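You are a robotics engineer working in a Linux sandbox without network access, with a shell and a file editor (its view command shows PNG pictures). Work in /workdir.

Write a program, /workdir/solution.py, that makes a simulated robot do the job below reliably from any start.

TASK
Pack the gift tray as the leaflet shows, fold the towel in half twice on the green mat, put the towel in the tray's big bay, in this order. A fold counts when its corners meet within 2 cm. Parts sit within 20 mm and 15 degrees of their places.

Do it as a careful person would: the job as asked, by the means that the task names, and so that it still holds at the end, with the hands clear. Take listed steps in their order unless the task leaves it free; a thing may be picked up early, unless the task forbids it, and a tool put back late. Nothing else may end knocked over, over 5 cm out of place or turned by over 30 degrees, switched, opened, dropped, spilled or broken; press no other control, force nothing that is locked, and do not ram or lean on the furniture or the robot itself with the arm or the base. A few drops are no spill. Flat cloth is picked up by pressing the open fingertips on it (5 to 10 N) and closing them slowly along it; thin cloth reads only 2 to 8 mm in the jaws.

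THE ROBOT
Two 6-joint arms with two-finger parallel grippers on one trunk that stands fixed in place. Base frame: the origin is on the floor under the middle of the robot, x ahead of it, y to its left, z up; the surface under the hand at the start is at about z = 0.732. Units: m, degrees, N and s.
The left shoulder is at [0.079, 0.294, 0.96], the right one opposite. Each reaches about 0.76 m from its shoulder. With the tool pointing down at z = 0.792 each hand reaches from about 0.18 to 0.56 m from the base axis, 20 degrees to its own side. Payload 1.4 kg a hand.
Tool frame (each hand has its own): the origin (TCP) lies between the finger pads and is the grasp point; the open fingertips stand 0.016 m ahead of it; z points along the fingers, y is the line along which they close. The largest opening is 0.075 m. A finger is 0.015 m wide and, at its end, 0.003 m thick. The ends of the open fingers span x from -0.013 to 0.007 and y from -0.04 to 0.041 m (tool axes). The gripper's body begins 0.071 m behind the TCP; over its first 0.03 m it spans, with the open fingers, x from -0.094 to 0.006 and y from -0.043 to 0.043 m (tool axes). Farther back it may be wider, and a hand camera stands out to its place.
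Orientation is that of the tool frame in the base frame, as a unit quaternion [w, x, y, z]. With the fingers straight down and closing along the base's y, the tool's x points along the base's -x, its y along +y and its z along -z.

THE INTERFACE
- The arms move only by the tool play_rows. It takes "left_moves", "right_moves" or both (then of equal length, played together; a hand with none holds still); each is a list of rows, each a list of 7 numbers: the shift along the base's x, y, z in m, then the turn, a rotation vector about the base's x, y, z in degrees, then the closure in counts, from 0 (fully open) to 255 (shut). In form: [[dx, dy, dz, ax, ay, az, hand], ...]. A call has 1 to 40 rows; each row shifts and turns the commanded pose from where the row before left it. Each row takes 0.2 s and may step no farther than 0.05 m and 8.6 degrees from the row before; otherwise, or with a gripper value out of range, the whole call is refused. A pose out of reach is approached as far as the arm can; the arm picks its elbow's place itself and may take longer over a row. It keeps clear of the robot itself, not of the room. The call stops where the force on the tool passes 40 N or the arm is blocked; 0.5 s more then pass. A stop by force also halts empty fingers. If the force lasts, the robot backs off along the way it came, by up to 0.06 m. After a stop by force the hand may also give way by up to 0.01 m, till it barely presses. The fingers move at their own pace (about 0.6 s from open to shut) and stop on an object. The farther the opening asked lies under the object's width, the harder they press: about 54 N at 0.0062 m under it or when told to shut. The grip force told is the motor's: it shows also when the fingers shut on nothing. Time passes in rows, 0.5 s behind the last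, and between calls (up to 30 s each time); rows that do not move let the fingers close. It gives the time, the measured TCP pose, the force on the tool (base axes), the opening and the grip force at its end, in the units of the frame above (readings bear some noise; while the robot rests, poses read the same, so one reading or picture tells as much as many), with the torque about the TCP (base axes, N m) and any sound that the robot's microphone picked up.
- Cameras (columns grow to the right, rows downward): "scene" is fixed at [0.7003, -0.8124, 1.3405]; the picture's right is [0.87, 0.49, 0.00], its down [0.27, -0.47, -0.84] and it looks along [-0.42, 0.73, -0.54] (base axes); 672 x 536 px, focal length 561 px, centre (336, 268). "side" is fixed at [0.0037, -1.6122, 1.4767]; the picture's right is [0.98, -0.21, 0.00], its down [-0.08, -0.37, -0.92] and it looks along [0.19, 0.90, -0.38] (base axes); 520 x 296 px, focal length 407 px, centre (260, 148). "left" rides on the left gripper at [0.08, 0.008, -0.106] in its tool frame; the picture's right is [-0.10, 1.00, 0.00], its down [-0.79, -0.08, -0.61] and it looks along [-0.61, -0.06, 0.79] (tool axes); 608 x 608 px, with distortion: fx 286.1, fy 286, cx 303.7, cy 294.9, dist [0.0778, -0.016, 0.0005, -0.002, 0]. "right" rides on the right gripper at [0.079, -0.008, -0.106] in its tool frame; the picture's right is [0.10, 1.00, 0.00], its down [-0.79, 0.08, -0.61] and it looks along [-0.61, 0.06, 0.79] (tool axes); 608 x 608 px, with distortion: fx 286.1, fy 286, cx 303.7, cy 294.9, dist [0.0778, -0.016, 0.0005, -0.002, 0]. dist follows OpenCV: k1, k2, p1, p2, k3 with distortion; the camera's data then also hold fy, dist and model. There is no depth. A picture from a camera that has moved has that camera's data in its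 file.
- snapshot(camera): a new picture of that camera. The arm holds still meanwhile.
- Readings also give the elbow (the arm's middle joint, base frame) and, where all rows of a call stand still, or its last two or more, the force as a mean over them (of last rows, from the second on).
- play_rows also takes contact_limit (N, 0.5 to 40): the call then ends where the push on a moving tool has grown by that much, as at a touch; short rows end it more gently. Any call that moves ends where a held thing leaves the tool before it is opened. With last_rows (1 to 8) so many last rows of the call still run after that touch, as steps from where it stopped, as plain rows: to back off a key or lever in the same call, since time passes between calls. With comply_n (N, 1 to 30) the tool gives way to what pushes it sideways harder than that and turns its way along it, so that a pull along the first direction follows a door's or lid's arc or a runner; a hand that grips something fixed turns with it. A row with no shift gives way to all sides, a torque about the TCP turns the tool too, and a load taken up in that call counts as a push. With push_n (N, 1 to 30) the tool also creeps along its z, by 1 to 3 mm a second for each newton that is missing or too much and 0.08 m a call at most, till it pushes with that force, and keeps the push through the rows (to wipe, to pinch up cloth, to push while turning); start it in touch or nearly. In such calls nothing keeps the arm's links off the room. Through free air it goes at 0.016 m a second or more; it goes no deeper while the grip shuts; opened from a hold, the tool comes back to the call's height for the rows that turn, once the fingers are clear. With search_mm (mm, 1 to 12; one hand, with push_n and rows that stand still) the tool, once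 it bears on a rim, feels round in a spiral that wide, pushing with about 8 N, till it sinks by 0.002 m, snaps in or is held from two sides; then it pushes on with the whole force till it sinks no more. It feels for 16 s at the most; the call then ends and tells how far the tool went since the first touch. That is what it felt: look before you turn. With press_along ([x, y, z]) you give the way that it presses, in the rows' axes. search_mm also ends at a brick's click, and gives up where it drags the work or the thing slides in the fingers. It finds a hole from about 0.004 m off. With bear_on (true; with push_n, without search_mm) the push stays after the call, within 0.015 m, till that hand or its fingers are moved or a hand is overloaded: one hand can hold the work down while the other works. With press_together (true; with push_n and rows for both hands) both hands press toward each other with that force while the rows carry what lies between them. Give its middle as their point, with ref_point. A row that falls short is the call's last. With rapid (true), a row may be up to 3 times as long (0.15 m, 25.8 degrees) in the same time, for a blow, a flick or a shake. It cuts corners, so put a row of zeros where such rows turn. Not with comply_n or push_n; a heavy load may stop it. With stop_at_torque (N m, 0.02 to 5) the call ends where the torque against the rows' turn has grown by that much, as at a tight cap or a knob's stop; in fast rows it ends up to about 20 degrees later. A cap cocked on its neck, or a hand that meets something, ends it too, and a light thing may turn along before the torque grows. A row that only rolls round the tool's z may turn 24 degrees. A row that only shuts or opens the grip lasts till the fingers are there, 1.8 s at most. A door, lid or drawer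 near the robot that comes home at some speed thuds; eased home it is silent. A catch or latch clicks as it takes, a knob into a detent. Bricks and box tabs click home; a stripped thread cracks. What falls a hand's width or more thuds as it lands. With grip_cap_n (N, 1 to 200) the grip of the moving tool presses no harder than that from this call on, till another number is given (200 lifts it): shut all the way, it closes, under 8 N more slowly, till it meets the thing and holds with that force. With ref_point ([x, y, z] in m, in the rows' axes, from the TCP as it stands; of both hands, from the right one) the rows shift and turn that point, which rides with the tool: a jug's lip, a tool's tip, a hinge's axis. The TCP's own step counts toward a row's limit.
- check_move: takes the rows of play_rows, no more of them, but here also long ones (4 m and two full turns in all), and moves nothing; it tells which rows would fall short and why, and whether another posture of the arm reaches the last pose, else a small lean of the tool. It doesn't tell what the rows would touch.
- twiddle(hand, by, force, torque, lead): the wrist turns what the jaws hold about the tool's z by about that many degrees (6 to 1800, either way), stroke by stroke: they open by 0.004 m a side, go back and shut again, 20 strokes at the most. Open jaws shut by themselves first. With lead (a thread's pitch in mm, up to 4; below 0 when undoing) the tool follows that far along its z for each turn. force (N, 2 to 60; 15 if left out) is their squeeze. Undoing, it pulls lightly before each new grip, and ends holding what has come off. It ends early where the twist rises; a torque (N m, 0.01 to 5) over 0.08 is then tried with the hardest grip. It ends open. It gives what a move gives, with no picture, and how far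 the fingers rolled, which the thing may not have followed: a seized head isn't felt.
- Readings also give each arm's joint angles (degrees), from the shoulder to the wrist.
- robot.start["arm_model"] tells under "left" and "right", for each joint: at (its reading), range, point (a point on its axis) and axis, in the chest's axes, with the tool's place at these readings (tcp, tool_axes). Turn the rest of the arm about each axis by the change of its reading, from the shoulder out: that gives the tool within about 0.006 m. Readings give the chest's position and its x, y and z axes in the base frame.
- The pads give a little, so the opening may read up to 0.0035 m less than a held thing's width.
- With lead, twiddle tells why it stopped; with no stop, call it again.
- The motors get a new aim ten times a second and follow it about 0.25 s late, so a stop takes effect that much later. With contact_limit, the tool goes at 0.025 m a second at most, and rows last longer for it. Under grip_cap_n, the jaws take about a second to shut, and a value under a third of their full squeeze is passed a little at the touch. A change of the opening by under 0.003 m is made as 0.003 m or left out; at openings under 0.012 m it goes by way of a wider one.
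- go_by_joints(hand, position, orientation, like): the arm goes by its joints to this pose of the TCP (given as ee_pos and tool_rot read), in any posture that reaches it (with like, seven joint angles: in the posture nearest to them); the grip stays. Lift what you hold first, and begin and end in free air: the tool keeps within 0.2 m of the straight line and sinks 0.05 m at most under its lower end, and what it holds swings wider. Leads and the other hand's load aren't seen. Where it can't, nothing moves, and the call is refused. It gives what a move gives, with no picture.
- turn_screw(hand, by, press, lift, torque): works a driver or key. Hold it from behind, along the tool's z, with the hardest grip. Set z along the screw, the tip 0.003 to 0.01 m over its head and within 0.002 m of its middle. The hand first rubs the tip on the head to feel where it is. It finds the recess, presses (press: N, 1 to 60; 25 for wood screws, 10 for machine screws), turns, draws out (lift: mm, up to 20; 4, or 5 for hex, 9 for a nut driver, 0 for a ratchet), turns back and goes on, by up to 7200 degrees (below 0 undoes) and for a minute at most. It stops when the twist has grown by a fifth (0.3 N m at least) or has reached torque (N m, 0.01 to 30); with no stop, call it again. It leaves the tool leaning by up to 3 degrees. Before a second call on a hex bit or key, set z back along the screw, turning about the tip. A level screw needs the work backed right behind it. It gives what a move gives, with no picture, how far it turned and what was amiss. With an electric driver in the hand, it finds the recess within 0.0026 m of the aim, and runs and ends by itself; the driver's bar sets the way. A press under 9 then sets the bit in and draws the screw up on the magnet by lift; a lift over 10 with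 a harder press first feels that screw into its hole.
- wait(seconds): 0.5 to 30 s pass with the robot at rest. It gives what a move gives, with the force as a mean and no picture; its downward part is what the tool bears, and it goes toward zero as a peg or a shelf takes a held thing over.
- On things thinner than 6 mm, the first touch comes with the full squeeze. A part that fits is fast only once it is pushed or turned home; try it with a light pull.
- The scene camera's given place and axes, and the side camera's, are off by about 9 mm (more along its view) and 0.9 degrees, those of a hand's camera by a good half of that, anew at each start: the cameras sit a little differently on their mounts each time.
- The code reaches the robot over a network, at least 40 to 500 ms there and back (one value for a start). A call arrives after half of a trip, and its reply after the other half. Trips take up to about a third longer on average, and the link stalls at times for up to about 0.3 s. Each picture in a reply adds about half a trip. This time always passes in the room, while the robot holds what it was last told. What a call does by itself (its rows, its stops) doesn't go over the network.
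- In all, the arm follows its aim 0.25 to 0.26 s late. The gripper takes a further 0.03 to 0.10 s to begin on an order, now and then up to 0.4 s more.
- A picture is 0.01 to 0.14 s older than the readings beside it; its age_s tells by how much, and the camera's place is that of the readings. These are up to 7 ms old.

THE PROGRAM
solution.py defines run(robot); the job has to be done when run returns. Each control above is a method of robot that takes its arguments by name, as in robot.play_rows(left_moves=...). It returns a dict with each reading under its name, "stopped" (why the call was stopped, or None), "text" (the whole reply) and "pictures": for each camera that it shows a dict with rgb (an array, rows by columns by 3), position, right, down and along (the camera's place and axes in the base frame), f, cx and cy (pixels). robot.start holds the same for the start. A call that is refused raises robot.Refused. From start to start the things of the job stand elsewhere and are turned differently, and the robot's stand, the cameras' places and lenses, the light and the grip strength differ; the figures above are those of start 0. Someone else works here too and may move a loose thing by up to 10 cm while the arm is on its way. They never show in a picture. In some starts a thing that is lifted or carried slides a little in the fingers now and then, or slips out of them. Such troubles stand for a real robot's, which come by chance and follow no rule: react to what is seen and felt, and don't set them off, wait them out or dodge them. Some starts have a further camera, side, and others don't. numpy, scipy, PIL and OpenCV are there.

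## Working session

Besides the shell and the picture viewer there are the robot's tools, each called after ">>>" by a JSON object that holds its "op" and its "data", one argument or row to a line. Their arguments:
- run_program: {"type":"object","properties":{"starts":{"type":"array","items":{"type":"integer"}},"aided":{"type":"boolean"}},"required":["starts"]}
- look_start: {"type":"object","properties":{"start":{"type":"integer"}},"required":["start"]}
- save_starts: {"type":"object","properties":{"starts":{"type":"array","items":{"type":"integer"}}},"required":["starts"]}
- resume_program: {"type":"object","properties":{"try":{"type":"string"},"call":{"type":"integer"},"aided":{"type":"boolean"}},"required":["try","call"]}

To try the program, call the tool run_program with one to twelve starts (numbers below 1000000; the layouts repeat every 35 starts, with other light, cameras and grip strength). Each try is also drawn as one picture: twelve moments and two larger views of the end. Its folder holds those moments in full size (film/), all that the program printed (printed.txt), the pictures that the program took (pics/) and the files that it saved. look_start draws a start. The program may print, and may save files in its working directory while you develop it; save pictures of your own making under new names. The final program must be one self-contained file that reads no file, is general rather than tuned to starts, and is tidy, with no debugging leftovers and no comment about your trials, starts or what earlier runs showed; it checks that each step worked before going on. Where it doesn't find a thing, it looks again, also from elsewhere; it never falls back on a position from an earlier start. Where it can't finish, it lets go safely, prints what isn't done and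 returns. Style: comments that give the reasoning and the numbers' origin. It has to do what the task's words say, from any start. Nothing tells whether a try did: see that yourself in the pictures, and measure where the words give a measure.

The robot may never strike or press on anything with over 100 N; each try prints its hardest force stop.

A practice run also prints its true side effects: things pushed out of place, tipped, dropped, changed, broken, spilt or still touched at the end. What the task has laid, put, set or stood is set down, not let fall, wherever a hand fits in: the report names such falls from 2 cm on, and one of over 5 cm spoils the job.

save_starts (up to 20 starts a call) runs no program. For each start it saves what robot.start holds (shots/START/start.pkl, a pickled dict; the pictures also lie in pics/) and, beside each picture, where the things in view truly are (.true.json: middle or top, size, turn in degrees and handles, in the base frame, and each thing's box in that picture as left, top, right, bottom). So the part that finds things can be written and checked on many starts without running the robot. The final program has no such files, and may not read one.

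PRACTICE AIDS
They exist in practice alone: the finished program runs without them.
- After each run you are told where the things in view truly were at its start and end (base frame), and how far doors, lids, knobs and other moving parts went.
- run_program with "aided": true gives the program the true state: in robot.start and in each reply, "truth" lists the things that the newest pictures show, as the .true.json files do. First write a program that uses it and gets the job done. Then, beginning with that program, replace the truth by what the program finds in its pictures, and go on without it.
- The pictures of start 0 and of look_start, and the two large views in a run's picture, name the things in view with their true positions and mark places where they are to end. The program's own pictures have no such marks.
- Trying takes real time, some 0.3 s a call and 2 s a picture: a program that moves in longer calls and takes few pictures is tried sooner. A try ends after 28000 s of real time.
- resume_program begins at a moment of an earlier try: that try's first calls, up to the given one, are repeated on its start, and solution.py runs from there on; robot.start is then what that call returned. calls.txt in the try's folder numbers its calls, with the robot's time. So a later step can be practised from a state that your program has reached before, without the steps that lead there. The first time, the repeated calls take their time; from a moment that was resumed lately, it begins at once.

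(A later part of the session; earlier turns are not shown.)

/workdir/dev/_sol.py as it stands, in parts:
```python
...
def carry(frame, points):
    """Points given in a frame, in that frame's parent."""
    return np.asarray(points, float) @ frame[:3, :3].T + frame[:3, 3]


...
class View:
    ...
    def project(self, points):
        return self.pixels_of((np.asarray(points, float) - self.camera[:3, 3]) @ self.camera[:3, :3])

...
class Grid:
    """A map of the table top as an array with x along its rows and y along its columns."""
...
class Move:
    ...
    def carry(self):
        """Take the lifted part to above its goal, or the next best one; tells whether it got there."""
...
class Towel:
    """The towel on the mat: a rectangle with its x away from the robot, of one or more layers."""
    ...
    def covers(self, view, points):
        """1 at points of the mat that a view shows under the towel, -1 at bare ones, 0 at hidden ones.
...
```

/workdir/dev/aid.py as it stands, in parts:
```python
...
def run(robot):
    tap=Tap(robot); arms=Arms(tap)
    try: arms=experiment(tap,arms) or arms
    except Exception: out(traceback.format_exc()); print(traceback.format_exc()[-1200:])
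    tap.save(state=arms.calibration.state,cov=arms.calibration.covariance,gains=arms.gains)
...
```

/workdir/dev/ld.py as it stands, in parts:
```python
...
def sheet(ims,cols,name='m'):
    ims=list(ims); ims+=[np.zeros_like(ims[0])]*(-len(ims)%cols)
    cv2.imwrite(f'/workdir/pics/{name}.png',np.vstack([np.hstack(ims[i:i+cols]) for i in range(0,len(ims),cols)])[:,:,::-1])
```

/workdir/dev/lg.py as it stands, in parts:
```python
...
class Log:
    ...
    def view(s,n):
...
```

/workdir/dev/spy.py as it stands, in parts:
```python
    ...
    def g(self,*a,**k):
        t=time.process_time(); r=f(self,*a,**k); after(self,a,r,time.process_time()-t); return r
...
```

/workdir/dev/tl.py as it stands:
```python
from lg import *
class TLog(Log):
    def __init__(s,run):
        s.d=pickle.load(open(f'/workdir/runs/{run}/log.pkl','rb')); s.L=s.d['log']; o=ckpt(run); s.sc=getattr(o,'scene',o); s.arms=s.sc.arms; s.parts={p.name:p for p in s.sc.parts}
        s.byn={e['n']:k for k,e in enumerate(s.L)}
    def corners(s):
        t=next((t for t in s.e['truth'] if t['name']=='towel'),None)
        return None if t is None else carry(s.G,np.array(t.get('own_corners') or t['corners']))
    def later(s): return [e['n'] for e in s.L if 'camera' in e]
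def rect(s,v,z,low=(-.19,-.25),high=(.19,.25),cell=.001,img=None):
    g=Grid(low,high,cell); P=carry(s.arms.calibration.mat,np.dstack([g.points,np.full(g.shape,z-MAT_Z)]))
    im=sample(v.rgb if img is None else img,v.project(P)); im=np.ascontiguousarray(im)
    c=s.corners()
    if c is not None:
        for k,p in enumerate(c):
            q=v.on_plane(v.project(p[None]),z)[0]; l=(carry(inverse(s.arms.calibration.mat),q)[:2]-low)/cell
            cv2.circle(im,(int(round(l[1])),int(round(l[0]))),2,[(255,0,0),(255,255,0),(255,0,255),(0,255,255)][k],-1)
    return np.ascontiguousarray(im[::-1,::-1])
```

>>> {"op": "run_program", "data": {
  "starts": [0,3,2,18,5,21,12,23],
  "aided": true
}}

```text
start 0: the program ran to its end; ended at 148 s after 73 calls; force stops 0; side effects: none; picture: runs/026_start0/film.png
truly, at the start (base frame, m): blue left-foot slide middle [0.274, 0.331, 0.761], turned 97.0 degrees; blue right-foot slide middle [0.293, 0.206, 0.761], turned -92.0 degrees; soap bar middle [0.548, 0.342, 0.743], turned 80.0 degrees; nail brush middle [0.415, 0.308, 0.743], turned -90.0 degrees; bubble bath middle [0.653, 0.123, 0.766], turned -3.0 degrees; towel middle [0.345, -0.064, 0.735], its own corners [[0.22, -0.267, 0.735], [0.482, -0.251, 0.736], [0.464, 0.131, 0.735], [0.202, 0.115, 0.735]], 100% lying open; green mat top [0.345, -0.065, 0.732], turned -90.0 degrees; tray's big bay top [0.345, -0.4, 0.735], turned -90.0 degrees; leaflet middle [0.66, -0.153, 0.863], turned -82.0 degrees; gift tray middle [0.345, -0.49, 0.748], turned -90.0 degrees
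truly, at the end (base frame, m): blue left-foot slide middle [0.274, 0.331, 0.761], turned 97.0 degrees; blue right-foot slide middle [0.293, 0.206, 0.761], turned -92.0 degrees; soap bar middle [0.548, 0.342, 0.743], turned 80.0 degrees; nail brush middle [0.415, 0.308, 0.743], turned -90.0 degrees; towel middle [0.337, -0.068, 0.737], its own corners [[0.228, -0.267, 0.735], [0.483, -0.246, 0.747], [0.313, 0.084, 0.742], [0.208, 0.115, 0.735]], 83% lying open; green mat top [0.345, -0.065, 0.732], turned -90.0 degrees; tray's big bay top [0.345, -0.4, 0.735], turned -90.0 degrees; leaflet middle [0.66, -0.153, 0.863], turned -82.0 degrees; gift tray middle [0.345, -0.49, 0.748], turned -90.0 degrees
Traceback (most recent call last):
  File "solution.py", line 2442, in run
    try: arms=experiment(tap,arms) or arms
              ~~~~~~~~~~^^^^^^^^^^
  File "solution.py", line 2548, in experiment
    sc=Scene(arms); sc.explore(); towel_part(tap,sc)
                                  ~~~~~~~~~~^^^^^^^^
  File "solution.py", line 2543, in towel_part
    T.fold(FAR,{'right':RIGHT,'left':LEFT},range(0,50,5),.055,.006*RIGHT); checkpoint(tap,T); L=tcorners(tap,arms); print('F1',(L[1]-L[0])[:2].round(),(L[2]-L[3])[:2].round(),end=' ')
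    ~~~~~~^^^^^^^^^^^^^^^^^^^^^^^^^^^^^^^^^^^^^^^^^^^^^^^^^^^^^^^^^^^^^^^
  File "solution.py", line 2360, in fold
    self.measure()
    ~~~~~~~~~~~~^^
  File "solution.py", line 2475, in g
    t=time.process_time(); r=f(self,*a,**k); after(self,a,r,time.process_time()-t); return r
                             ~^^^^^^^^^^^^^
  File "solution.py", line 2199, in measure
    raise Trouble("the towel does not lie on the mat as it should")
<run_path>.Trouble: the towel does not lie on the mat as it should

start 3: the program ran to its end; ended at 140 s after 70 calls; force stops 0; side effects: none; picture: runs/026_start3/film.png
truly, at the start (base frame, m): blue left-foot slide middle [0.287, 0.516, 0.761], turned 84.0 degrees; blue right-foot slide middle [0.262, 0.394, 0.761], turned -97.0 degrees; soap bar middle [0.451, 0.461, 0.743], turned -72.0 degrees; nail brush middle [0.482, 0.544, 0.743], turned 82.0 degrees; bubble bath middle [0.586, 0.332, 0.766], turned 44.0 degrees; towel middle [0.345, 0.136, 0.735], its own corners [[0.22, -0.067, 0.735], [0.482, -0.051, 0.736], [0.464, 0.331, 0.735], [0.202, 0.315, 0.735]], 100% lying open; green mat top [0.345, 0.135, 0.732], turned -90.0 degrees; tray's big bay top [0.345, -0.2, 0.735], turned -90.0 degrees; gift tray middle [0.345, -0.29, 0.748], turned -90.0 degrees; leaflet middle [0.669, 0.038, 0.863], turned -99.0 degrees
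truly, at the end (base frame, m): blue left-foot slide middle [0.287, 0.516, 0.761], turned 84.0 degrees; blue right-foot slide middle [0.262, 0.394, 0.761], turned -97.0 degrees; soap bar middle [0.451, 0.461, 0.743], turned -72.0 degrees; nail brush middle [0.482, 0.544, 0.743], turned 82.0 degrees; bubble bath middle [0.586, 0.332, 0.766], turned 44.0 degrees; towel middle [0.345, 0.136, 0.735], its own corners [[0.22, -0.067, 0.735], [0.482, -0.051, 0.736], [0.464, 0.331, 0.735], [0.202, 0.315, 0.735]], 100% lying open; green mat top [0.345, 0.135, 0.732], turned -90.0 degrees; tray's big bay top [0.345, -0.2, 0.735], turned -90.0 degrees; gift tray middle [0.345, -0.29, 0.748], turned -90.0 degrees; small grey right-foot slide middle [0.405, -0.567, 0.761], turned 93.0 degrees; leaflet middle [0.669, 0.038, 0.863], turned -99.0 degrees; yellow tie head middle [0.289, -0.701, 0.737], turned -101.0 degrees; small yellow left-foot slide middle [0.402, -0.756, 0.762], turned 90.0 degrees
Traceback (most recent call last):
  File "solution.py", line 2442, in run
    try: arms=experiment(tap,arms) or arms
              ~~~~~~~~~~^^^^^^^^^^
  File "solution.py", line 2548, in experiment
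    sc=Scene(arms); sc.explore(); towel_part(tap,sc)
                                  ~~~~~~~~~~^^^^^^^^
  File "solution.py", line 2543, in towel_part
    T.fold(FAR,{'right':RIGHT,'left':LEFT},range(0,50,5),.055,.006*RIGHT); checkpoint(tap,T); L=tcorners(tap,arms); print('F1',(L[1]-L[0])[:2].round(),(L[2]-L[3])[:2].round(),end=' ')
    ~~~~~~^^^^^^^^^^^^^^^^^^^^^^^^^^^^^^^^^^^^^^^^^^^^^^^^^^^^^^^^^^^^^^^
  File "solution.py", line 2362, in fold
    raise Trouble("the towel could not be held")
<run_path>.Trouble: the towel could not be held

start 2: the program ran to its end; ended at 294 s after 123 calls; force stops 0; side effects: none; picture: runs/026_start2/film.png
truly, at the start (base frame, m): blue left-foot slide middle [0.411, 0.398, 0.761], turned -91.0 degrees; blue right-foot slide middle [0.313, 0.289, 0.761], turned 97.0 degrees; soap bar middle [0.608, 0.268, 0.743], turned -153.0 degrees; nail brush middle [0.447, 0.243, 0.743], turned -88.0 degrees; bubble bath middle [0.596, 0.179, 0.766], turned -93.0 degrees; towel middle [0.395, -0.014, 0.735], its own corners [[0.27, -0.217, 0.735], [0.532, -0.201, 0.736], [0.514, 0.181, 0.735], [0.252, 0.165, 0.735]], 100% lying open; green mat top [0.395, -0.015, 0.732], turned -90.0 degrees; tray's big bay top [0.395, -0.35, 0.735], turned -90.0 degrees
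truly, at the end (base frame, m): blue left-foot slide middle [0.411, 0.398, 0.761], turned -91.0 degrees; blue right-foot slide middle [0.313, 0.289, 0.761], turned 97.0 degrees; soap bar middle [0.608, 0.268, 0.743], turned -153.0 degrees; nail brush middle [0.447, 0.243, 0.743], turned -88.0 degrees; bubble bath middle [0.596, 0.179, 0.766], turned -93.0 degrees; towel middle [0.405, -0.358, 0.747], its own corners [[0.505, -0.417, 0.738], [0.503, -0.411, 0.744], [0.496, -0.417, 0.749], [0.486, -0.424, 0.755]], 26% lying open; green mat top [0.395, -0.015, 0.732], turned -90.0 degrees; tray's big bay top [0.395, -0.35, 0.735], turned -90.0 degrees; gift tray middle [0.395, -0.44, 0.748], turned -90.0 degrees; small grey right-foot slide middle [0.455, -0.717, 0.761], turned 93.0 degrees; leaflet middle [0.675, -0.299, 0.863], turned -91.0 degrees
F1 [6. 1.] [  6. -14.] F2 [[8, 0], [-2, 8], [2, 7]] 13 S [[-2, 6], [-9, 0], [-19, -7]] 21

start 18: the program ran to its end; ended at 325 s after 123 calls; force stops 0; side effects: none; picture: runs/026_start18/film.png
truly, at the start (base frame, m): blue left-foot slide middle [0.394, 0.346, 0.761], turned 86.0 degrees; blue right-foot slide middle [0.356, 0.216, 0.761], turned -96.0 degrees; soap bar middle [0.546, 0.339, 0.743], turned -1.0 degrees; nail brush middle [0.614, 0.243, 0.743], turned -143.0 degrees; bubble bath middle [0.521, 0.237, 0.766], turned -169.0 degrees; towel middle [0.445, -0.064, 0.735], its own corners [[0.32, -0.267, 0.735], [0.582, -0.251, 0.736], [0.564, 0.131, 0.735], [0.302, 0.115, 0.735]], 100% lying open; green mat top [0.445, -0.065, 0.732], turned -90.0 degrees; tray's big bay top [0.445, -0.4, 0.735], turned -90.0 degrees
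truly, at the end (base frame, m): blue left-foot slide middle [0.394, 0.346, 0.761], turned 86.0 degrees; blue right-foot slide middle [0.356, 0.216, 0.761], turned -96.0 degrees; soap bar middle [0.546, 0.339, 0.743], turned -1.0 degrees; nail brush middle [0.614, 0.243, 0.743], turned -143.0 degrees; bubble bath middle [0.521, 0.237, 0.766], turned -169.0 degrees; towel middle [0.45, -0.401, 0.748], its own corners [[0.549, -0.465, 0.738], [0.546, -0.46, 0.744], [0.543, -0.455, 0.75], [0.525, -0.475, 0.755]], 26% lying open; green mat top [0.445, -0.065, 0.732], turned -90.0 degrees; tray's big bay top [0.445, -0.4, 0.735], turned -90.0 degrees; gift tray middle [0.445, -0.49, 0.748], turned -90.0 degrees
F1 [7. 2.] [  9. -10.] F2 [[7, 2], [9, -2], [-1, 8]] 14 S [[-3, 5], [-6, 10], [-24, -10]] 27

start 5: the program ran to its end; ended at 282 s after 123 calls; force stops 0; side effects: none; picture: runs/026_start5/film.png
truly, at the start (base frame, m): blue left-foot slide middle [0.434, 0.485, 0.761], turned 65.0 degrees; blue right-foot slide middle [0.355, 0.348, 0.761], turned -92.0 degrees; soap bar middle [0.64, 0.414, 0.743], turned 170.0 degrees; nail brush middle [0.671, 0.498, 0.743], turned 59.0 degrees; bubble bath middle [0.566, 0.337, 0.766], turned -60.0 degrees; towel middle [0.445, 0.086, 0.735], its own corners [[0.32, -0.117, 0.735], [0.582, -0.101, 0.736], [0.564, 0.281, 0.735], [0.302, 0.265, 0.735]], 100% lying open; green mat top [0.445, 0.085, 0.732], turned -90.0 degrees; tray's big bay top [0.445, -0.25, 0.735], turned -90.0 degrees; gift tray middle [0.445, -0.34, 0.748], turned -90.0 degrees
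truly, at the end (base frame, m): blue left-foot slide middle [0.434, 0.485, 0.761], turned 65.0 degrees; blue right-foot slide middle [0.355, 0.348, 0.761], turned -92.0 degrees; soap bar middle [0.64, 0.414, 0.743], turned 170.0 degrees; nail brush middle [0.671, 0.498, 0.743], turned 59.0 degrees; bubble bath middle [0.566, 0.337, 0.766], turned -60.0 degrees; towel middle [0.453, -0.257, 0.747], its own corners [[0.549, -0.321, 0.738], [0.549, -0.314, 0.744], [0.547, -0.312, 0.751], [0.536, -0.322, 0.756]], 26% lying open; green mat top [0.445, 0.085, 0.732], turned -90.0 degrees; tray's big bay top [0.445, -0.25, 0.735], turned -90.0 degrees; gift tray middle [0.445, -0.34, 0.748], turned -90.0 degrees; small grey right-foot slide middle [0.505, -0.617, 0.761], turned 93.0 degrees; yellow tie head middle [0.389, -0.751, 0.737], turned -101.0 degrees
F1 [3. 1.] [ 2. -4.] F2 [[3, 1], [4, -4], [2, 4]] 8 S [[0, 7], [-2, 9], [-13, -1]] 15

start 21: the program ran to its end; ended at 220 s after 105 calls; force stops 0; side effects: none; picture: runs/026_start21/film.png
truly, at the start (base frame, m): blue left-foot slide middle [0.415, 0.349, 0.761], turned 88.0 degrees; blue right-foot slide middle [0.435, 0.25, 0.761], turned -92.0 degrees; soap bar middle [0.756, 0.206, 0.743], turned -59.0 degrees; nail brush middle [0.648, 0.307, 0.743], turned 73.0 degrees; bubble bath middle [0.357, 0.434, 0.766], turned 175.0 degrees; towel middle [0.495, -0.014, 0.735], its own corners [[0.37, -0.217, 0.735], [0.632, -0.201, 0.736], [0.614, 0.181, 0.735], [0.352, 0.165, 0.735]], 100% lying open; green mat top [0.495, -0.015, 0.732], turned -90.0 degrees; tray's big bay top [0.495, -0.35, 0.735], turned -90.0 degrees; gift tray middle [0.495, -0.44, 0.748], turned -90.0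 degrees
truly, at the end (base frame, m): blue left-foot slide middle [0.415, 0.349, 0.761], turned 88.0 degrees; blue right-foot slide middle [0.435, 0.25, 0.761], turned -92.0 degrees; soap bar middle [0.756, 0.206, 0.743], turned -59.0 degrees; nail brush middle [0.648, 0.307, 0.743], turned 73.0 degrees; bubble bath middle [0.357, 0.434, 0.766], turned 175.0 degrees; towel middle [0.445, -0.116, 0.745], its own corners [[0.385, -0.207, 0.735], [0.387, -0.204, 0.741], [0.386, -0.21, 0.747], [0.387, -0.202, 0.753]], 26% lying open; green mat top [0.495, -0.015, 0.732], turned -90.0 degrees; tray's big bay top [0.495, -0.35, 0.735], turned -90.0 degrees; gift tray middle [0.495, -0.44, 0.748], turned -90.0 degrees; leaflet middle [0.78, -0.224, 0.863], turned -89.0 degrees
F1 [1. 5.] [ -1. -12.] Traceback (most recent call last):
  File "solution.py", line 2442, in run
    try: arms=experiment(tap,arms) or arms
              ~~~~~~~~~~^^^^^^^^^^
  File "solution.py", line 2548, in experiment
    sc=Scene(arms); sc.explore(); towel_part(tap,sc)
                                  ~~~~~~~~~~^^^^^^^^
  File "solution.py", line 2544, in towel_part
    T.fold(LEFT,{'left':NEAR},[0],.08,.005*RIGHT); checkpoint(tap,T); L=tcorners(tap,arms); print('F2',(L[1:]-L[0])[:,:2].round().astype(int).tolist(),flat_spread(L),end=' ')
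    ~~~~~~^^^^^^^^^^^^^^^^^^^^^^^^^^^^^^^^^^^^^^^
  File "solution.py", line 2365, in fold
    self.measure()
    ~~~~~~~~~~~~^^
  File "solution.py", line 2475, in g
    t=time.process_time(); r=f(self,*a,**k); after(self,a,r,time.process_time()-t); return r
                             ~^^^^^^^^^^^^^
  File "solution.py", line 2199, in measure
    raise Trouble("the towel does not lie on the mat as it should")
<run_path>.Trouble: the towel does not lie on the mat as it should

start 12: the program ran to its end; ended at 143 s after 76 calls; force stops 0; side effects: none; picture: runs/026_start12/film.png
truly, at the start (base frame, m): blue left-foot slide middle [0.348, 0.516, 0.761], turned 93.0 degrees; blue right-foot slide middle [0.324, 0.412, 0.761], turned -93.0 degrees; soap bar middle [0.616, 0.398, 0.743], turned 55.0 degrees; nail brush middle [0.633, 0.548, 0.743], turned -110.0 degrees; bubble bath middle [0.354, 0.597, 0.766], turned 131.0 degrees; towel middle [0.395, 0.136, 0.735], its own corners [[0.27, -0.067, 0.735], [0.532, -0.051, 0.736], [0.514, 0.331, 0.735], [0.252, 0.315, 0.735]], 100% lying open; green mat top [0.395, 0.135, 0.732], turned -90.0 degrees; tray's big bay top [0.395, -0.2, 0.735], turned -90.0 degrees; gift tray middle [0.395, -0.29, 0.748], turned -90.0 degrees
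truly, at the end (base frame, m): blue left-foot slide middle [0.348, 0.516, 0.761], turned 93.0 degrees; blue right-foot slide middle [0.324, 0.412, 0.761], turned -93.0 degrees; soap bar middle [0.616, 0.398, 0.743], turned 55.0 degrees; nail brush middle [0.633, 0.548, 0.743], turned -110.0 degrees; bubble bath middle [0.354, 0.597, 0.766], turned 131.0 degrees; towel middle [0.395, 0.136, 0.735], its own corners [[0.27, -0.067, 0.735], [0.532, -0.051, 0.736], [0.514, 0.331, 0.735], [0.252, 0.315, 0.735]], 100% lying open; green mat top [0.395, 0.135, 0.732], turned -90.0 degrees; tray's big bay top [0.395, -0.2, 0.735], turned -90.0 degrees; gift tray middle [0.395, -0.29, 0.748], turned -90.0 degrees; small grey right-foot slide middle [0.455, -0.567, 0.761], turned 93.0 degrees; yellow tie head middle [0.339, -0.701, 0.737], turned -101.0 degrees; leaflet middle [0.727, 0.056, 0.863], turned -89.0 degrees; small yellow left-foot slide middle [0.452, -0.756, 0.762], turned 90.0 degrees
Traceback (most recent call last):
  File "solution.py", line 2442, in run
    try: arms=experiment(tap,arms) or arms
              ~~~~~~~~~~^^^^^^^^^^
  File "solution.py", line 2548, in experiment
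    sc=Scene(arms); sc.explore(); towel_part(tap,sc)
                                  ~~~~~~~~~~^^^^^^^^
  File "solution.py", line 2543, in towel_part
    T.fold(FAR,{'right':RIGHT,'left':LEFT},range(0,50,5),.055,.006*RIGHT); checkpoint(tap,T); L=tcorners(tap,arms); print('F1',(L[1]-L[0])[:2].round(),(L[2]-L[3])[:2].round(),end=' ')
    ~~~~~~^^^^^^^^^^^^^^^^^^^^^^^^^^^^^^^^^^^^^^^^^^^^^^^^^^^^^^^^^^^^^^^
  File "solution.py", line 2362, in fold
    raise Trouble("the towel could not be held")
<run_path>.Trouble: the towel could not be held

start 23: the program ran to its end; ended at 269 s after 127 calls; force stops 0; side effects: none; picture: runs/026_start23/film.png
truly, at the start (base frame, m): blue left-foot slide middle [0.453, 0.448, 0.761], turned 90.0 degrees; blue right-foot slide middle [0.435, 0.35, 0.761], turned -92.0 degrees; soap bar middle [0.765, 0.276, 0.743], turned 59.0 degrees; nail brush middle [0.647, 0.365, 0.743], turned -54.0 degrees; bubble bath middle [0.51, 0.53, 0.766], turned -95.0 degrees; towel middle [0.495, 0.086, 0.735], its own corners [[0.37, -0.117, 0.735], [0.632, -0.101, 0.736], [0.614, 0.281, 0.735], [0.352, 0.265, 0.735]], 100% lying open; green mat top [0.495, 0.085, 0.732], turned -90.0 degrees; tray's big bay top [0.495, -0.25, 0.735], turned -90.0 degrees
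truly, at the end (base frame, m): blue left-foot slide middle [0.453, 0.448, 0.761], turned 90.0 degrees; blue right-foot slide middle [0.5, 0.351, 0.761], turned -92.0 degrees; soap bar middle [0.765, 0.276, 0.743], turned 59.0 degrees; nail brush middle [0.647, 0.365, 0.743], turned -54.0 degrees; bubble bath middle [0.51, 0.53, 0.766], turned -95.0 degrees; towel middle [0.494, -0.256, 0.748], its own corners [[0.585, -0.323, 0.738], [0.578, -0.325, 0.746], [0.593, -0.314, 0.747], [0.57, -0.327, 0.762]], 27% lying open; green mat top [0.495, 0.085, 0.732], turned -90.0 degrees; tray's big bay top [0.495, -0.25, 0.735], turned -90.0 degrees; gift tray middle [0.495, -0.34, 0.748], turned -90.0 degrees; small grey right-foot slide middle [0.555, -0.617, 0.761], turned 93.0 degrees; yellow tie head middle [0.439, -0.751, 0.737], turned -101.0 degrees
F1 [-4.  8.] [1. 2.] F2 [[-6, 7], [5, -13], [1, 4]] 23 S [[-7, -2], [8, 9], [-15, -4]] 26
```

```bash
cd /workdir; sed -i 's/print(traceback.format_exc()\[-1200:\])/print(traceback.format_exc().strip().split("\\n")[-1])/' dev/aid.py; for s in 0 3; do echo == $s; awk '/^CHECKPOINT/{f=1} f' runs/026_start$s/out.txt | grep -v '^  File\|^    \|Traceback' | cut -c1-250 | head -n $((s==0?48:14)); done
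```

```text
== 0
CHECKPOINT 42
pinch_pose right [129.1, -153.4, 3.1] z [-0.11  0.14 -0.98] y [-0.99 -0.04  0.1 ] 0
landing_pose right [-113.6, -166.3, 10.7] z [-0.09  0.14 -0.99] y [-1.   -0.04  0.09] 
pinch_pose left [115.0, 163.4, 3.1] z [-0.1  -0.14 -0.98] y [ 0.99  0.01 -0.1 ] 0
landing_pose left [-129.5, 145.5, 10.7] z [-0.26 -0.14 -0.96] y [ 0.97 -0.01 -0.26] 
#43 t87.9 (131+4.6) 19  r [0.4712, -0.2208, 0.8062] [ 12  44  82  56  79 -79] F [-1.8, 0.0, 0.3] w 0.075 0.0  
#44 snap right idx 18 (1.8)
#45 t90.2 (137+2.2) 8  l [0.4609, 0.1025, 0.8056] [ 28  56  61  67  81 -61] F [-2.1, 1.0, 1.2] w 0.075 0.0  
#46 snap left idx 19 (1.4)
#47 t91.8 (141+1.3) 2  l [0.4621, 0.1017, 0.8043] [ 28  57  60  67  81 -61] F [-0.3, 0.2, 0.1] w 0.0319 0.1 r [0.4716, -0.2204, 0.806] [ 12  44  82  55  79 -79] F [-1.6, -0.7, 0.5] w 0.0319 0.1  
#48 t93.7 (142+1.6) 6  l [0.4613, 0.1018, 0.7651] [ 27  59  65  59  80 -61] F [2.2, -1.2, 1.0] w 0.0319 0.1 r [0.474, -0.2187, 0.7602] [ 13  50  84  49  79 -79] F [5.1, 0.4, -0.8] w 0.0319 0.0  
#49 t94.9 (144+1.5) 3  l [0.4602, 0.1033, 0.7612] [ 27  60  65  59  80 -61] F [-2.0, 0.6, 1.2] w 0.0319 0.1 r [0.4737, -0.219, 0.7599] [ 13  50  84  49  79 -79] F [-1.1, -1.4, 0.7] w 0.0319 0.0  
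#50 t96.0 (145+1.6) 3  l [0.4614, 0.1023, 0.7562] [ 27  60  65  58  80 -60] F [0.4, 0.9, 1.1] w 0.0319 0.0 r [0.4747, -0.2184, 0.7542] [ 13  50  84  48  79 -79] F [0.3, -0.4, 0.6] w 0.0319 0.1  
#51 t97.7 (147+2.9) 5 {'push_n': 7} l [0.4609, 0.1009, 0.7505] [ 28  61  66  57  80 -60] F [3.0, -0.9, 5.4] w 0.0319 0.1 r [0.4747, -0.2174, 0.7493] [ 13  51  85  46  80 -79] F [1.3, -0.8, 5.8] w 0.0319 0.0  
#52 t100.2 (150+6.8) 9  l [0.4617, 0.1017, 0.7534] [ 28  60  66  57  80 -60] F [7.0, -3.2, -1.6] w 0.0068 1.1 r [0.4769, -0.2178, 0.754] [ 13  50  84  47  80 -79] F [0.3, -0.3, 1.6] w 0.0059 2.6 stopped in row 7 (left hand): the held thing left the t
#53 t102.1 (156+6.3) 3 {'push_n': 7} l [0.4636, 0.103, 0.7531] [ 27  60  66  57  81 -59] F [2.7, -0.9, 0.2] w 0.0019 0.7 r [0.4752, -0.2171, 0.756] [ 13  50  84  48  81 -78] F [1.2, 0.0, 0.6] w 0.0025 54.2 stopped in row 2 (left hand): the held thing
#54 t112.7 (163+33.4) 2 {'push_n': 7} l [0.4628, 0.1012, 0.7501] [ 28  60  66  56  81 -59] F [-2.7, 1.8, 9.7] w 0.0019 0.2 r [0.4761, -0.2152, 0.7522] [ 14  51  84  46  81 -78] F [-3.5, -1.1, 11.3] w 0.0025 54.0  
#55 t113.7 (196+4.8) 2  l [0.4628, 0.1012, 0.7501] [ 28  60  66  56  81 -58] F [-2.5, 2.2, 10.4] w 0.0019 0.3 r [0.4761, -0.2152, 0.7522] [ 14  51  84  46  81 -78] F [-3.8, -1.7, 9.7] w 0.0025 54.4  
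#56 t115.3 (201+7.1) 5  l [0.4627, 0.1014, 0.7519] [ 28  60  66  56  81 -59] F [4.1, -1.3, 1.7] w 0.0019 0.0 r [0.4757, -0.2151, 0.7549] [ 14  50  84  47  81 -78] F [2.0, 0.9, 1.3] w 0.0025 54.1  
PINCH 1 [0.0025, 0.0019] {'right': [114.2, -154.0, 1.3], 'left': [98.9, 160.2, 1.5]} corners [[137.0, -184.6], [120.2, 195.5]]
#57 t118.9 (208+13.1) 15  l [0.2905, 0.0896, 0.8076] [ 40  32 106  49  75 -48] F [2.0, -2.0, -0.1] w 0.0 41.7 r [0.3015, -0.2237, 0.8115] [ 20  12 132  37  79 -72] F [2.4, -0.1, -0.8] w 0.0025 53.6  
#58 snap right idx 20 (2.7)
TOWEL held [[-117, -202, 3], [-41, -191, 72], [-18, 179, 11], [-137, 180, 3]] c1-c0 [76, 11] c2-c3 [119, -1] c2-c0 [99, 381] c3-c0 [-20, 382]
  tip [-42.5, -161.5, 61.6]
#59 snap left idx 21 (2.1)
TOWEL held [[-117, -202, 3], [-41, -191, 72], [-18, 179, 11], [-137, 180, 3]] c1-c0 [76, 11] c2-c3 [119, -1] c2-c0 [99, 381] c3-c0 [-20, 382]
  tip [-58.6, 148.9, 56.2]
#60 t122.9 (226+10.5) 15  l [0.458, 0.1021, 0.7575] [ 28  60  66  58  80 -60] F [4.1, -3.6, -1.7] w 0.0 41.4 r [0.4729, -0.2165, 0.7561] [ 13  50  85  48  79 -79] F [-6.3, -0.5, 1.6] w 0.0025 54.4  
#61 t124.1 (237+2.9) 3  l [0.4604, 0.1024, 0.7535] [ 27  60  65  58  80 -60] F [-2.8, 1.0, 0.4] w 0.0 41.8 r [0.4743, -0.2171, 0.7552] [ 13  50  84  48  79 -79] F [-2.1, 0.4, 3.1] w 0.0025 54.5  
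#62 t125.3 (239+2.7) 3  l [0.4614, 0.1033, 0.7537] [ 27  60  65  58  80 -61] F [-2.6, 0.5, 0.6] w 0.0 41.4 r [0.4745, -0.2176, 0.7548] [ 13  50  84  48  79 -79] F [-2.5, 0.0, 3.0] w 0.0025 53.8  
#63 snap right idx 22 (2.0)
#64 snap left idx 23 (1.6)
TOWEL landed [[-117, -202, 3], [134, -179, 15], [-32, 149, 10], [-137, 180, 3]] c1-c0 [251, 23] c2-c3 [105, -31] c2-c0 [85, 351] c3-c0 [-20, 382]
  LANDED {'right': [128.6, -151.4, 4.9], 'left': [114.6, 162.6, 2.9]}
#65 t128.2 (246+5.3) 4  l [0.4637, 0.1029, 0.7548] [ 27  61  64  58  80 -61] F [5.1, -3.1, -1.4] w 0.044 0.0 r [0.474, -0.2168, 0.7557] [ 13  50  84  48  79 -79] F [-0.4, -0.2, 0.9] w 0.0446 0.1  
#66 t130.2 (251+2.1) 7  r [0.4709, -0.2207, 0.8137] [ 13  45  80  59  80 -79] F [-0.4, 1.8, -0.3] w 0.0446 0.1  
#67 t132.2 (253+1.5) 7  l [0.4623, 0.1039, 0.8207] [ 27  55  59  69  80 -61] F [8.7, -6.1, -1.0] w 0.044 0.0  
#68 t136.9 (255+3.7) 19  r [0.2852, -0.4222, 0.9737] [-28   2 104  70  90  -3] F [2.5, -0.8, 0.9] w 0.075 0.1  
#69 t139.7 (259+2.1) 11  l [0.3033, 0.0355, 0.8881] [ 60  28  94  64 104 -78] F [1.1, -2.9, 0.4] w 0.075 0.0  
#70 snap left idx 24 (1.6)
#71 t145.1 (263+3.8) 22  l [0.291, 0.3092, 0.9717] [ -1  -4 109  70  91  -2] F [1.4, -0.5, 0.5] w 0.075 0.0  
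#72 t147.5 (266+2.1) 9  r [0.3879, -0.1999, 0.8914] [ 6 32 87 70 78 46] F [-3.2, -0.4, 0.2] w 0.075 0.0  
#73 snap right idx 25 (1.7)
<run_path>.Trouble: the towel does not lie on the mat as it should

== 3
CHECKPOINT 42
pinch_pose right [129.0, -153.6, 3.3] z [-0.11  0.2  -0.97] y [-0.99 -0.04  0.1 ] 0
landing_pose right [-113.5, -164.9, 10.7] z [-0.09  0.14 -0.99] y [-1.   -0.04  0.09] 
pinch_pose left [116.0, 163.2, 3.1] z [-0.1  -0.14 -0.98] y [ 0.99  0.01 -0.1 ] 0
landing_pose left [-130.4, 145.3, 10.7] z [-0.26 -0.14 -0.96] y [ 0.97 -0.01 -0.26] 
#43 t83.3 (116+3.4) 24  r [0.4913, -0.1, 0.8485] [ 24  56  52  70  77 -51] F [-4.5, -1.6, 0.8] w 0.075 0.1  
#44 snap right idx 19 (1.7)
!PINCH FAILED 1 [0.075, 0.075] None corners [[137.9, -185.1], [120.6, 196.6]]
#45 t87.9 (121+3.4) 17  r [0.2823, -0.4182, 0.9653] [-28   1 106  68  89  -4] F [1.6, -0.8, 0.1] w 0.075 0.1  
#46 t90.8 (125+2.0) 11  l [0.3481, 0.1998, 0.8897] [ 32  26  99  66 103 -48] F [2.7, -1.5, -0.2] w 0.075 0.1  
#47 snap left idx 20 (1.7)
#48 t94.2 (129+2.4) 11  l [0.3078, -0.0004, 0.8945] [ 63  33  86  65 106 -76] F [-1.1, 4.8, -1.1] w 0.075 0.0  
#49 snap left idx 21 (1.4)
MEASURED 1 [0. 4.] 2.0 [[-126.0, -201.1], [-143.2, 181.0], [137.2, -186.1], [120.5, 196.6]]
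```

```bash
cd /workdir; for s in 2 18 5 21 23; do echo == $s; awk '/^CHECKPOINT/{f=1} f' runs/026_start$s/out.txt | grep 'TOWEL [lsmh]\|^PINCH\|LANDED\|^!\|landing' | sed 's/c1-c0.*//' | uniq | cut -c1-200; done
```

```text
== 2
landing_pose right [-116.1, -160.1, 10.7] z [ 0.21  0.2  -0.96] y [-0.93 -0.25 -0.26] 
landing_pose left [-129.4, 144.9, 10.7] z [ 0.26 -0.13 -0.96] y [0.96 0.07 0.26] 
PINCH 1 [0.0026, 0.0026] {'right': [115.5, -147.9, 3.7], 'left': [97.8, 159.7, 1.1]} corners [[137.8, -185.3], [119.7, 195.8]]
TOWEL held [[-111, -202, 3], [-44, -177, 84], [-71, 173, 52], [-138, 179, 3]] 
TOWEL held [[-111, -202, 3], [-44, -177, 84], [-71, 173, 53], [-138, 179, 3]] 
TOWEL landed [[-113, -202, 3], [-102, -191, 34], [-127, 164, 6], [-138, 180, 3]] 
  LANDED {'right': [-102.7, -167.1, 10.9], 'left': [-124.5, 138.3, 10.3]}
TOWEL m2 [[-113, -202, 3], [-107, -201, 11], [-132, 165, 9], [-138, 179, 3]] 
landing_pose left [-68.9, -171.7, 14.0] z [ 0.15 -0.25 -0.96] y [-0.03  0.97 -0.26] 
PINCH 2 [0.0061] {'left': [-91.6, 144.3, 4.6]} corners [[-138.3, 179.7]]
TOWEL held [[-118, -186, 3], [-111, -185, 11], [-120, -93, 85], [-107, -69, 74]] 
TOWEL landed [[-115, -194, 3], [-107, -193, 11], [-116, -176, 32], [-110, -135, 24]] 
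  LANDED {'left': [-74.7, -159.5, 16.6]}
TOWEL m4 [[-115, -189, 3], [-107, -189, 10], [-117, -181, 16], [-113, -182, 21]] 
PINCH 4 [0.0112] {'right': [-68.5, -125.3, 12.3]} corners [[-115.7, -188.8]]
TOWEL held [[-108, -134, 115], [-97, -134, 122], [-110, -125, 140], [-115, -99, 153]] 
TOWEL landed [[74, -393, 40], [73, -382, 48], [63, -396, 66], [26, -401, 74]] 
  LANDED {'right': [45.9, -353.2, 33.5]}
TOWEL stowed [[110, -402, 6], [108, -396, 12], [101, -402, 17], [91, -409, 23]] 
== 18
landing_pose right [-116.9, -160.4, 10.7] z [ 0.21  0.21 -0.96] y [-0.93 -0.25 -0.26] 
landing_pose left [-129.7, 146.2, 10.7] z [ 0.26 -0.12 -0.96] y [0.96 0.08 0.26] 
PINCH 1 [0.0025, 0.0022] {'right': [115.3, -147.1, 4.7], 'left': [99.9, 161.1, 5.9]} corners [[138.1, -185.5], [120.5, 197.1]]
TOWEL held [[-109, -202, 3], [-48, -171, 73], [-69, 169, 59], [-118, 181, 3]] 
TOWEL landed [[-111, -202, 3], [-99, -186, 31], [-108, 166, 22], [-120, 181, 3]] 
  LANDED {'right': [-98.8, -167.4, 10.9], 'left': [-102.1, 137.2, 13.8]}
TOWEL m2 [[-111, -202, 3], [-104, -200, 12], [-112, 171, 12], [-121, 181, 3]] 
landing_pose left [-66.8, -170.5, 14.0] z [ 0.14 -0.49 -0.86] y [ 0.03  0.87 -0.5 ] 
PINCH 2 [0.0063] {'left': [-76.7, 143.1, 5.6]} corners [[-121.7, 180.9]]
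TOWEL held [[-118, -190, 3], [-110, -188, 12], [-99, -85, 106], [-98, -76, 70]] 
TOWEL landed [[-116, -200, 3], [-108, -198, 12], [-105, -152, 43], [-105, -139, 25]] 
  LANDED {'left': [-72.6, -162.3, 18.2]}
TOWEL m4 [[-115, -197, 3], [-108, -195, 9], [-106, -199, 14], [-116, -189, 22]] 
PINCH 4 [0.011] {'right': [-71.0, -138.3, 13.1]} corners [[-115.7, -196.8]]
TOWEL held [[-108, -148, 115], [-105, -144, 122], [-103, -141, 132], [-115, -110, 152]] 
TOWEL landed [[70, -389, 38], [67, -384, 43], [57, -385, 61], [14, -392, 73]] 
  LANDED {'right': [45.3, -354.0, 33.5]}
TOWEL stowed [[104, -400, 6], [101, -395, 12], [98, -390, 18], [80, -410, 23]] 
== 5
landing_pose right [-117.2, -158.8, 10.7] z [ 0.19  0.22 -0.96] y [-0.91 -0.32 -0.26] 
landing_pose left [-129.0, 143.4, 10.7] z [ 0.25 -0.15 -0.96] y [ 0.97 -0.02  0.26] 
PINCH 1 [0.0026, 0.0023] {'right': [118.4, -141.9, 4.7], 'left': [100.4, 148.8, 2.9]} corners [[137.6, -184.6], [120.2, 195.5]]
TOWEL held [[-88, -203, 3], [-48, -172, 74], [-63, 178, 67], [-137, 177, 3]] 
TOWEL held [[-88, -203, 3], [-48, -172, 75], [-63, 178, 67], [-137, 177, 3]] 
TOWEL landed [[-89, -203, 3], [-81, -186, 36], [-132, 168, 20], [-137, 177, 3]] 
  LANDED {'right': [-81.0, -166.6, 12.0], 'left': [-123.2, 129.1, 11.9]}
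TOWEL m2 [[-89, -203, 3], [-86, -202, 11], [-135, 173, 9], [-137, 177, 3]] 
landing_pose left [-47.1, -167.2, 14.2] z [ 0.21  0.03 -0.98] y [-0.13  0.99  0.  ] 
PINCH 2 [0.0071] {'left': [-92.0, 144.3, 4.9]} corners [[-138.2, 176.2]]
TOWEL held [[-95, -193, 3], [-92, -191, 11], [-92, -98, 110], [-87, -75, 78]] 
TOWEL landed [[-95, -195, 3], [-92, -193, 11], [-90, -173, 41], [-87, -142, 26]] 
  LANDED {'left': [-55.8, -161.6, 14.7]}
TOWEL m4 [[-96, -192, 3], [-93, -191, 9], [-92, -196, 16], [-94, -188, 24]] 
PINCH 4 [0.0111] {'right': [-53.5, -131.1, 12.0]} corners [[-96.8, -192.9]]
TOWEL held [[-93, -149, 114], [-90, -148, 122], [-85, -130, 159], [-96, -121, 158]] 
TOWEL landed [[72, -394, 36], [67, -391, 53], [48, -384, 85], [32, -395, 85]] 
  LANDED {'right': [45.9, -351.8, 33.6]}
TOWEL stowed [[104, -406, 6], [104, -399, 12], [102, -397, 19], [91, -407, 24]] 
== 21
landing_pose right [-119.9, -155.2, 10.7] z [ 0.15  0.25 -0.96] y [-0.84 -0.49 -0.26] 
landing_pose left [-131.7, 138.5, 10.7] z [ 0.21 -0.21 -0.96] y [ 0.93 -0.26  0.26] 
PINCH 1 [0.0024, 0.0022] {'right': [123.4, -136.4, 4.6], 'left': [110.5, 152.5, 4.7]} corners [[140.0, -185.5], [126.5, 197.2]]
TOWEL held [[-104, -201, 3], [-34, -170, 84], [-65, 167, 76], [-123, 180, 3]] 
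TOWEL landed [[-105, -201, 3], [-89, -173, 32], [-117, 155, 25], [-124, 180, 3]] 
  LANDED {'right': [-101.3, -160.8, 11.1], 'left': [-113.6, 133.4, 11.8]}
TOWEL m2 [[-105, -201, 3], [-104, -196, 15], [-125, 168, 9], [-124, 180, 3]] 
landing_pose left [-62.1, -167.3, 14.4] z [ 0.28 -0.32 -0.9 ] y [ 0.02  0.94 -0.33] 
PINCH 2 [0.0062] {'left': [-77.5, 144.8, 5.3]} corners [[-124.1, 180.4]]
TOWEL held [[-110, -192, 3], [-107, -187, 15], [-112, -80, 96], [-97, -69, 67]] 
TOWEL landed [[-107, -197, 3], [-105, -192, 13], [-106, -167, 39], [-92, -143, 26]] 
  LANDED {'left': [-63.2, -164.4, 15.3]}
== 23
landing_pose right [-119.8, -155.4, 10.7] z [ 0.15  0.25 -0.96] y [-0.84 -0.48 -0.26] 
landing_pose left [-130.3, 138.3, 10.7] z [ 0.2  -0.21 -0.96] y [ 0.93 -0.26  0.26] 
PINCH 1 [0.0027, 0.002] {'right': [126.0, -135.6, 5.9], 'left': [107.2, 131.5, 5.6]} corners [[139.2, -185.2], [124.5, 178.5]]
TOWEL held [[-104, -202, 3], [-30, -166, 76], [-37, 150, 93], [-128, 178, 3]] 
TOWEL landed [[-104, -203, 3], [-92, -168, 29], [-107, 145, 46], [-128, 178, 3]] 
  LANDED {'right': [-103.4, -159.5, 12.2], 'left': [-119.0, 130.3, 9.9]}
TOWEL m2 [[-105, -203, 3], [-109, -195, 17], [-127, 180, 9], [-128, 178, 3]] 
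landing_pose left [-65.8, -171.5, 14.4] z [ 0.28  0.01 -0.96] y [-0.04  1.    0.  ] 
PINCH 2 [0.007] {'left': [-84.5, 146.1, 4.9]} corners [[-127.7, 181.0]]
TOWEL held [[-111, -191, 3], [-115, -182, 17], [-103, -83, 104], [-92, -73, 89]] 
TOWEL landed [[-110, -193, 4], [-114, -184, 18], [-107, -158, 38], [-89, -140, 27]] 
  LANDED {'left': [-68.8, -163.3, 17.2]}
TOWEL m4 [[-111, -188, 3], [-117, -181, 12], [-106, -201, 13], [-110, -184, 26]] 
PINCH 4 [0.0101] {'right': [-62.4, -139.4, 13.0]} corners [[-103.9, -201.9]]
TOWEL held [[-96, -160, 100], [-106, -156, 117], [-86, -162, 125], [-105, -130, 149]] 
TOWEL landed [[75, -387, 24], [70, -397, 48], [68, -380, 67], [30, -399, 76]] 
  LANDED {'right': [44.9, -352.2, 35.0]}
TOWEL stowed [[90, -408, 6], [83, -410, 14], [98, -399, 15], [75, -412, 30]] 
```

```bash
cd /workdir/dev; python3 - <<'E'
from tl import *
ims=[]
for run in ('026_start2','026_start18','026_start23'):
    s=TLog(run)
    for e in s.L[-4:]:
        v=s.view(e['n']); im=v.rgb.copy(); c=s.corners()
        for k,u in enumerate(v.project(c)): cv2.circle(im,tuple(int(x) for x in np.clip(u,-99,999)),3,[(255,0,0),(255,255,0),(255,0,255),(0,255,255)][k],-1)
        ims.append(cv2.resize(im[:400],(480,316),interpolation=cv2.INTER_AREA))
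sheet(ims,4)
E
```

```text
(no output)
```

View /workdir/pics/m.png

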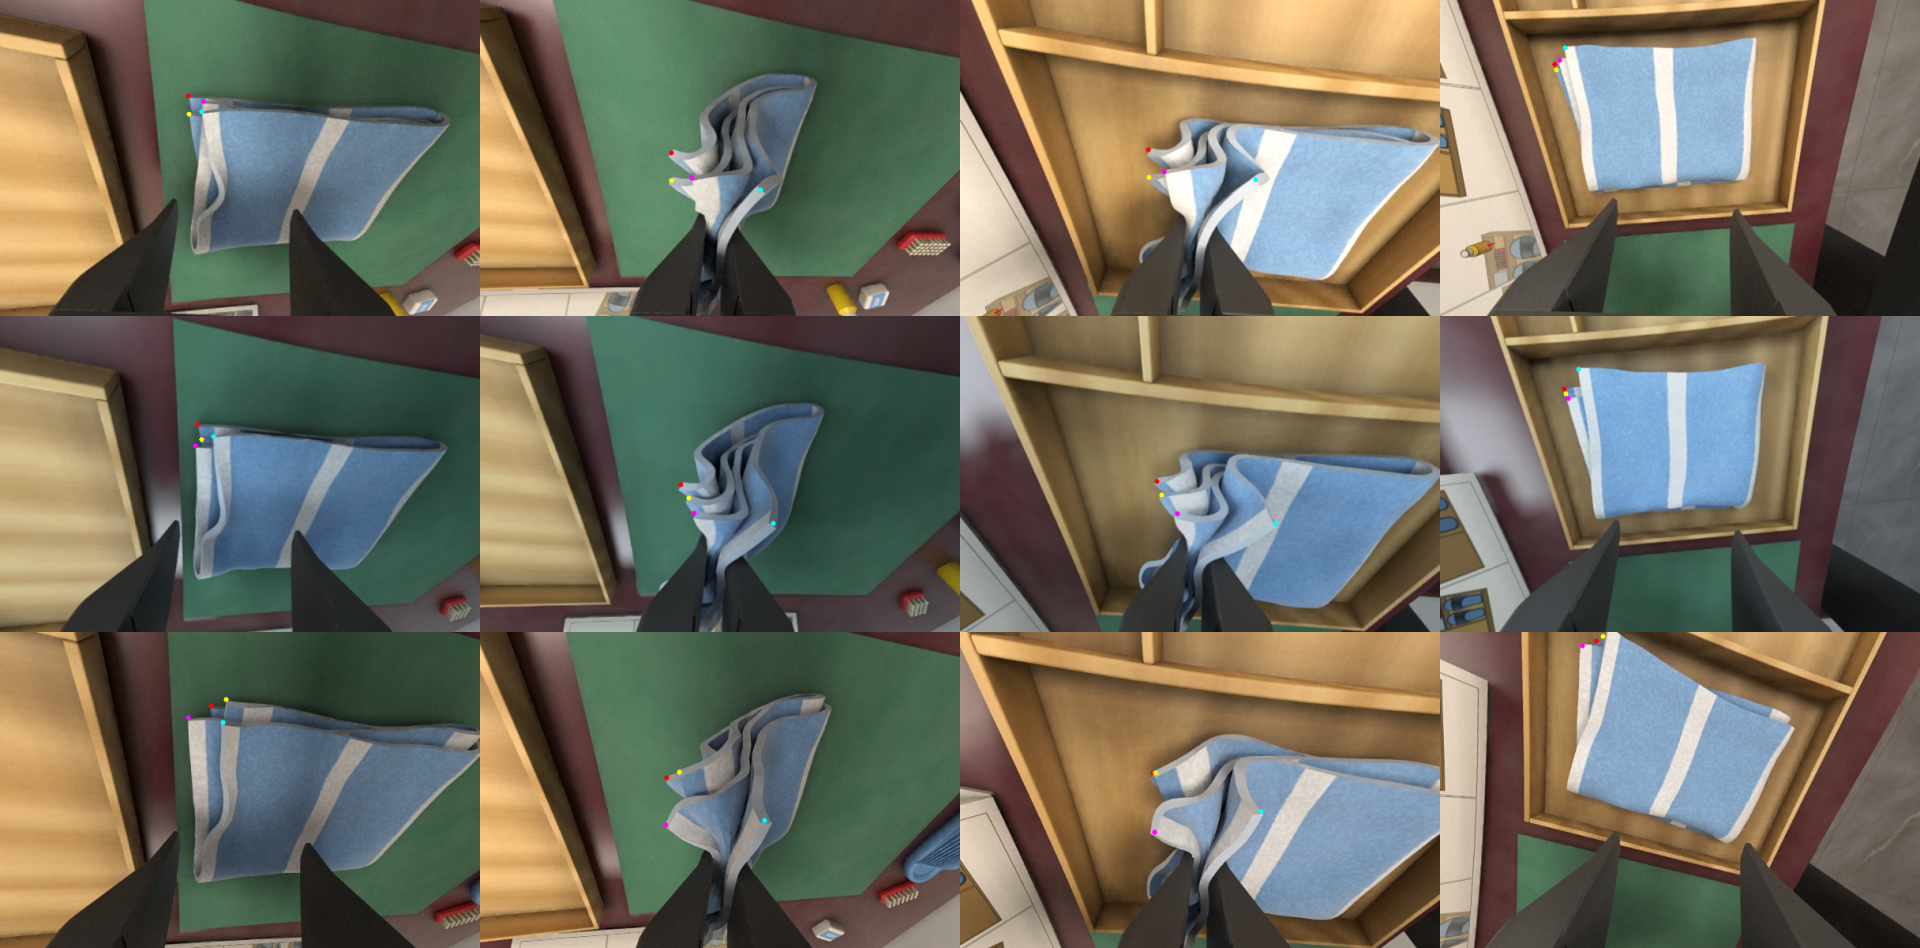

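```bash
cd /workdir; awk '/^CHECKPOINT/{f=1} f' runs/026_start5/out.txt | cut -c1-250 | sed -n '4p;6,19p'; cd dev;  python3 - <<'E'
from tl import *
ims=[]
s=TLog('026_start21'); T=Towel(s.sc); T.layers=4
for e in s.L[-2:]:
    v=s.view(e['n']); ims.append(rect(s,v,.734)); g=Grid((-.19,-.25),(.19,.25),.001); P=carry(s.arms.calibration.mat,np.dstack([g.points,np.zeros(g.shape)]))
    ims.append(np.uint8(np.dstack([T.covers(v,P)*120+128]*3))[::-1,::-1])
s=TLog('026_start23'); T=Towel(s.sc); T.layers=1
for n in s.later()[2:5]:
    v=s.view(n); print(n,v.hand)
    if n==s.later()[2]: continue
    ims.append(rect(s,v,.734)); g=Grid((-.19,-.25),(.19,.25),.001); P=carry(s.arms.calibration.mat,np.dstack([g.points,np.zeros(g.shape)]))
    ims.append(np.uint8(np.dstack([T.covers(v,P)*120+128]*3))[::-1,::-1])
sheet(ims,4)
E
```

```text
pinch_pose left [116.3, 150.7, 3.9] z [-0.06 -0.41 -0.91] y [ 0.99  0.07 -0.09] 5
#42 t84.8 (125+5.7) 25  r [0.5753, -0.0795, 0.8043] [ 16  69  39  56  56 -51] F [-1.8, -0.1, 0.6] w 0.075 0.0  
#43 snap right idx 18 (1.9)
#44 t90.1 (132+4.0) 21  l [0.5671, 0.2417, 0.8054] [  4  67  41  74  67 -89] F [-5.9, 0.4, -0.2] w 0.075 0.0  
#45 snap left idx 19 (1.9)
#46 t92.1 (138+1.7) 2  l [0.567, 0.2414, 0.8043] [  4  67  40  74  67 -89] F [-4.5, 0.4, -0.4] w 0.032 0.0 r [0.5768, -0.079, 0.8035] [ 16  70  38  56  56 -51] F [14.6, 3.4, -0.8] w 0.032 0.1  
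#47 t95.0 (140+2.4) 11  l [0.5701, 0.2359, 0.7642] [  4  70  43  67  67 -89] F [-0.8, 0.5, 0.2] w 0.032 0.0 r [0.577, -0.0794, 0.7652] [ 16  71  44  48  55 -51] F [0.0, -0.4, 0.1] w 0.032 0.1  
#48 t97.3 (142+2.3) 8  l [0.5674, 0.2359, 0.7589] [  4  71  42  68  67 -88] F [-3.5, -0.3, 0.5] w 0.032 0.0 r [0.5741, -0.0802, 0.758] [ 16  72  44  48  55 -52] F [-4.4, -0.6, 0.6] w 0.032 0.0  
#49 t99.6 (145+5.4) 8  l [0.5679, 0.2359, 0.7529] [  4  72  42  67  66 -88] F [-1.6, -0.1, -0.2] w 0.032 0.1 r [0.5752, -0.079, 0.7533] [ 16  72  44  47  55 -52] F [0.3, 0.6, 1.6] w 0.032 0.5  
#50 t101.3 (150+3.6) 5 {'push_n': 7} l [0.5684, 0.2344, 0.7493] [  4  72  43  66  66 -88] F [1.1, 1.2, 5.4] w 0.0319 0.0 r [0.5779, -0.073, 0.7522] [ 17  74  42  47  55 -50] F [-6.3, -3.2, 4.0] w 0.0321 0.6  
#51 t109.8 (154+22.5) 10  l [0.5668, 0.2326, 0.7519] [  5  71  44  66  66 -87] F [-0.4, 0.4, 0.8] w 0.0081 1.2 r [0.5802, -0.0672, 0.7552] [ 17  74  42  46  54 -50] F [-0.1, -0.8, -0.5] w 0.0093 0.0 stopped in row 7 (left hand): the held thing left t
#52 t114.7 (176+17.8) 4 {'push_n': 7} l [0.5675, 0.2285, 0.7498] [  5  71  44  65  66 -85] F [-1.7, 2.3, 8.1] w 0.0023 50.5 r [0.5941, -0.0433, 0.7524] [ 19  80  32  46  54 -47] F [4.6, -0.8, 5.7] w 0.0026 49.9  
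#53 t115.8 (194+3.7) 2  l [0.5675, 0.2285, 0.7499] [  5  71  44  65  66 -85] F [-2.2, 4.0, 8.5] w 0.0023 49.7 r [0.5941, -0.0434, 0.7521] [ 19  80  32  46  54 -47] F [-4.7, -3.6, 8.0] w 0.0026 49.6  
#54 t118.5 (198+10.8) 10  l [0.5671, 0.2277, 0.7518] [  5  71  45  64  67 -85] F [-0.1, 2.4, 1.4] w 0.0023 49.8 r [0.5914, -0.042, 0.7539] [ 19  80  31  48  55 -48] F [0.9, -1.4, 1.0] w 0.0026 49.8  
PINCH 1 [0.0026, 0.0023] {'right': [118.4, -141.9, 4.7], 'left': [100.4, 148.8, 2.9]} corners [[137.6, -184.6], [120.2, 195.5]]
40 left
43 right
46 right
```

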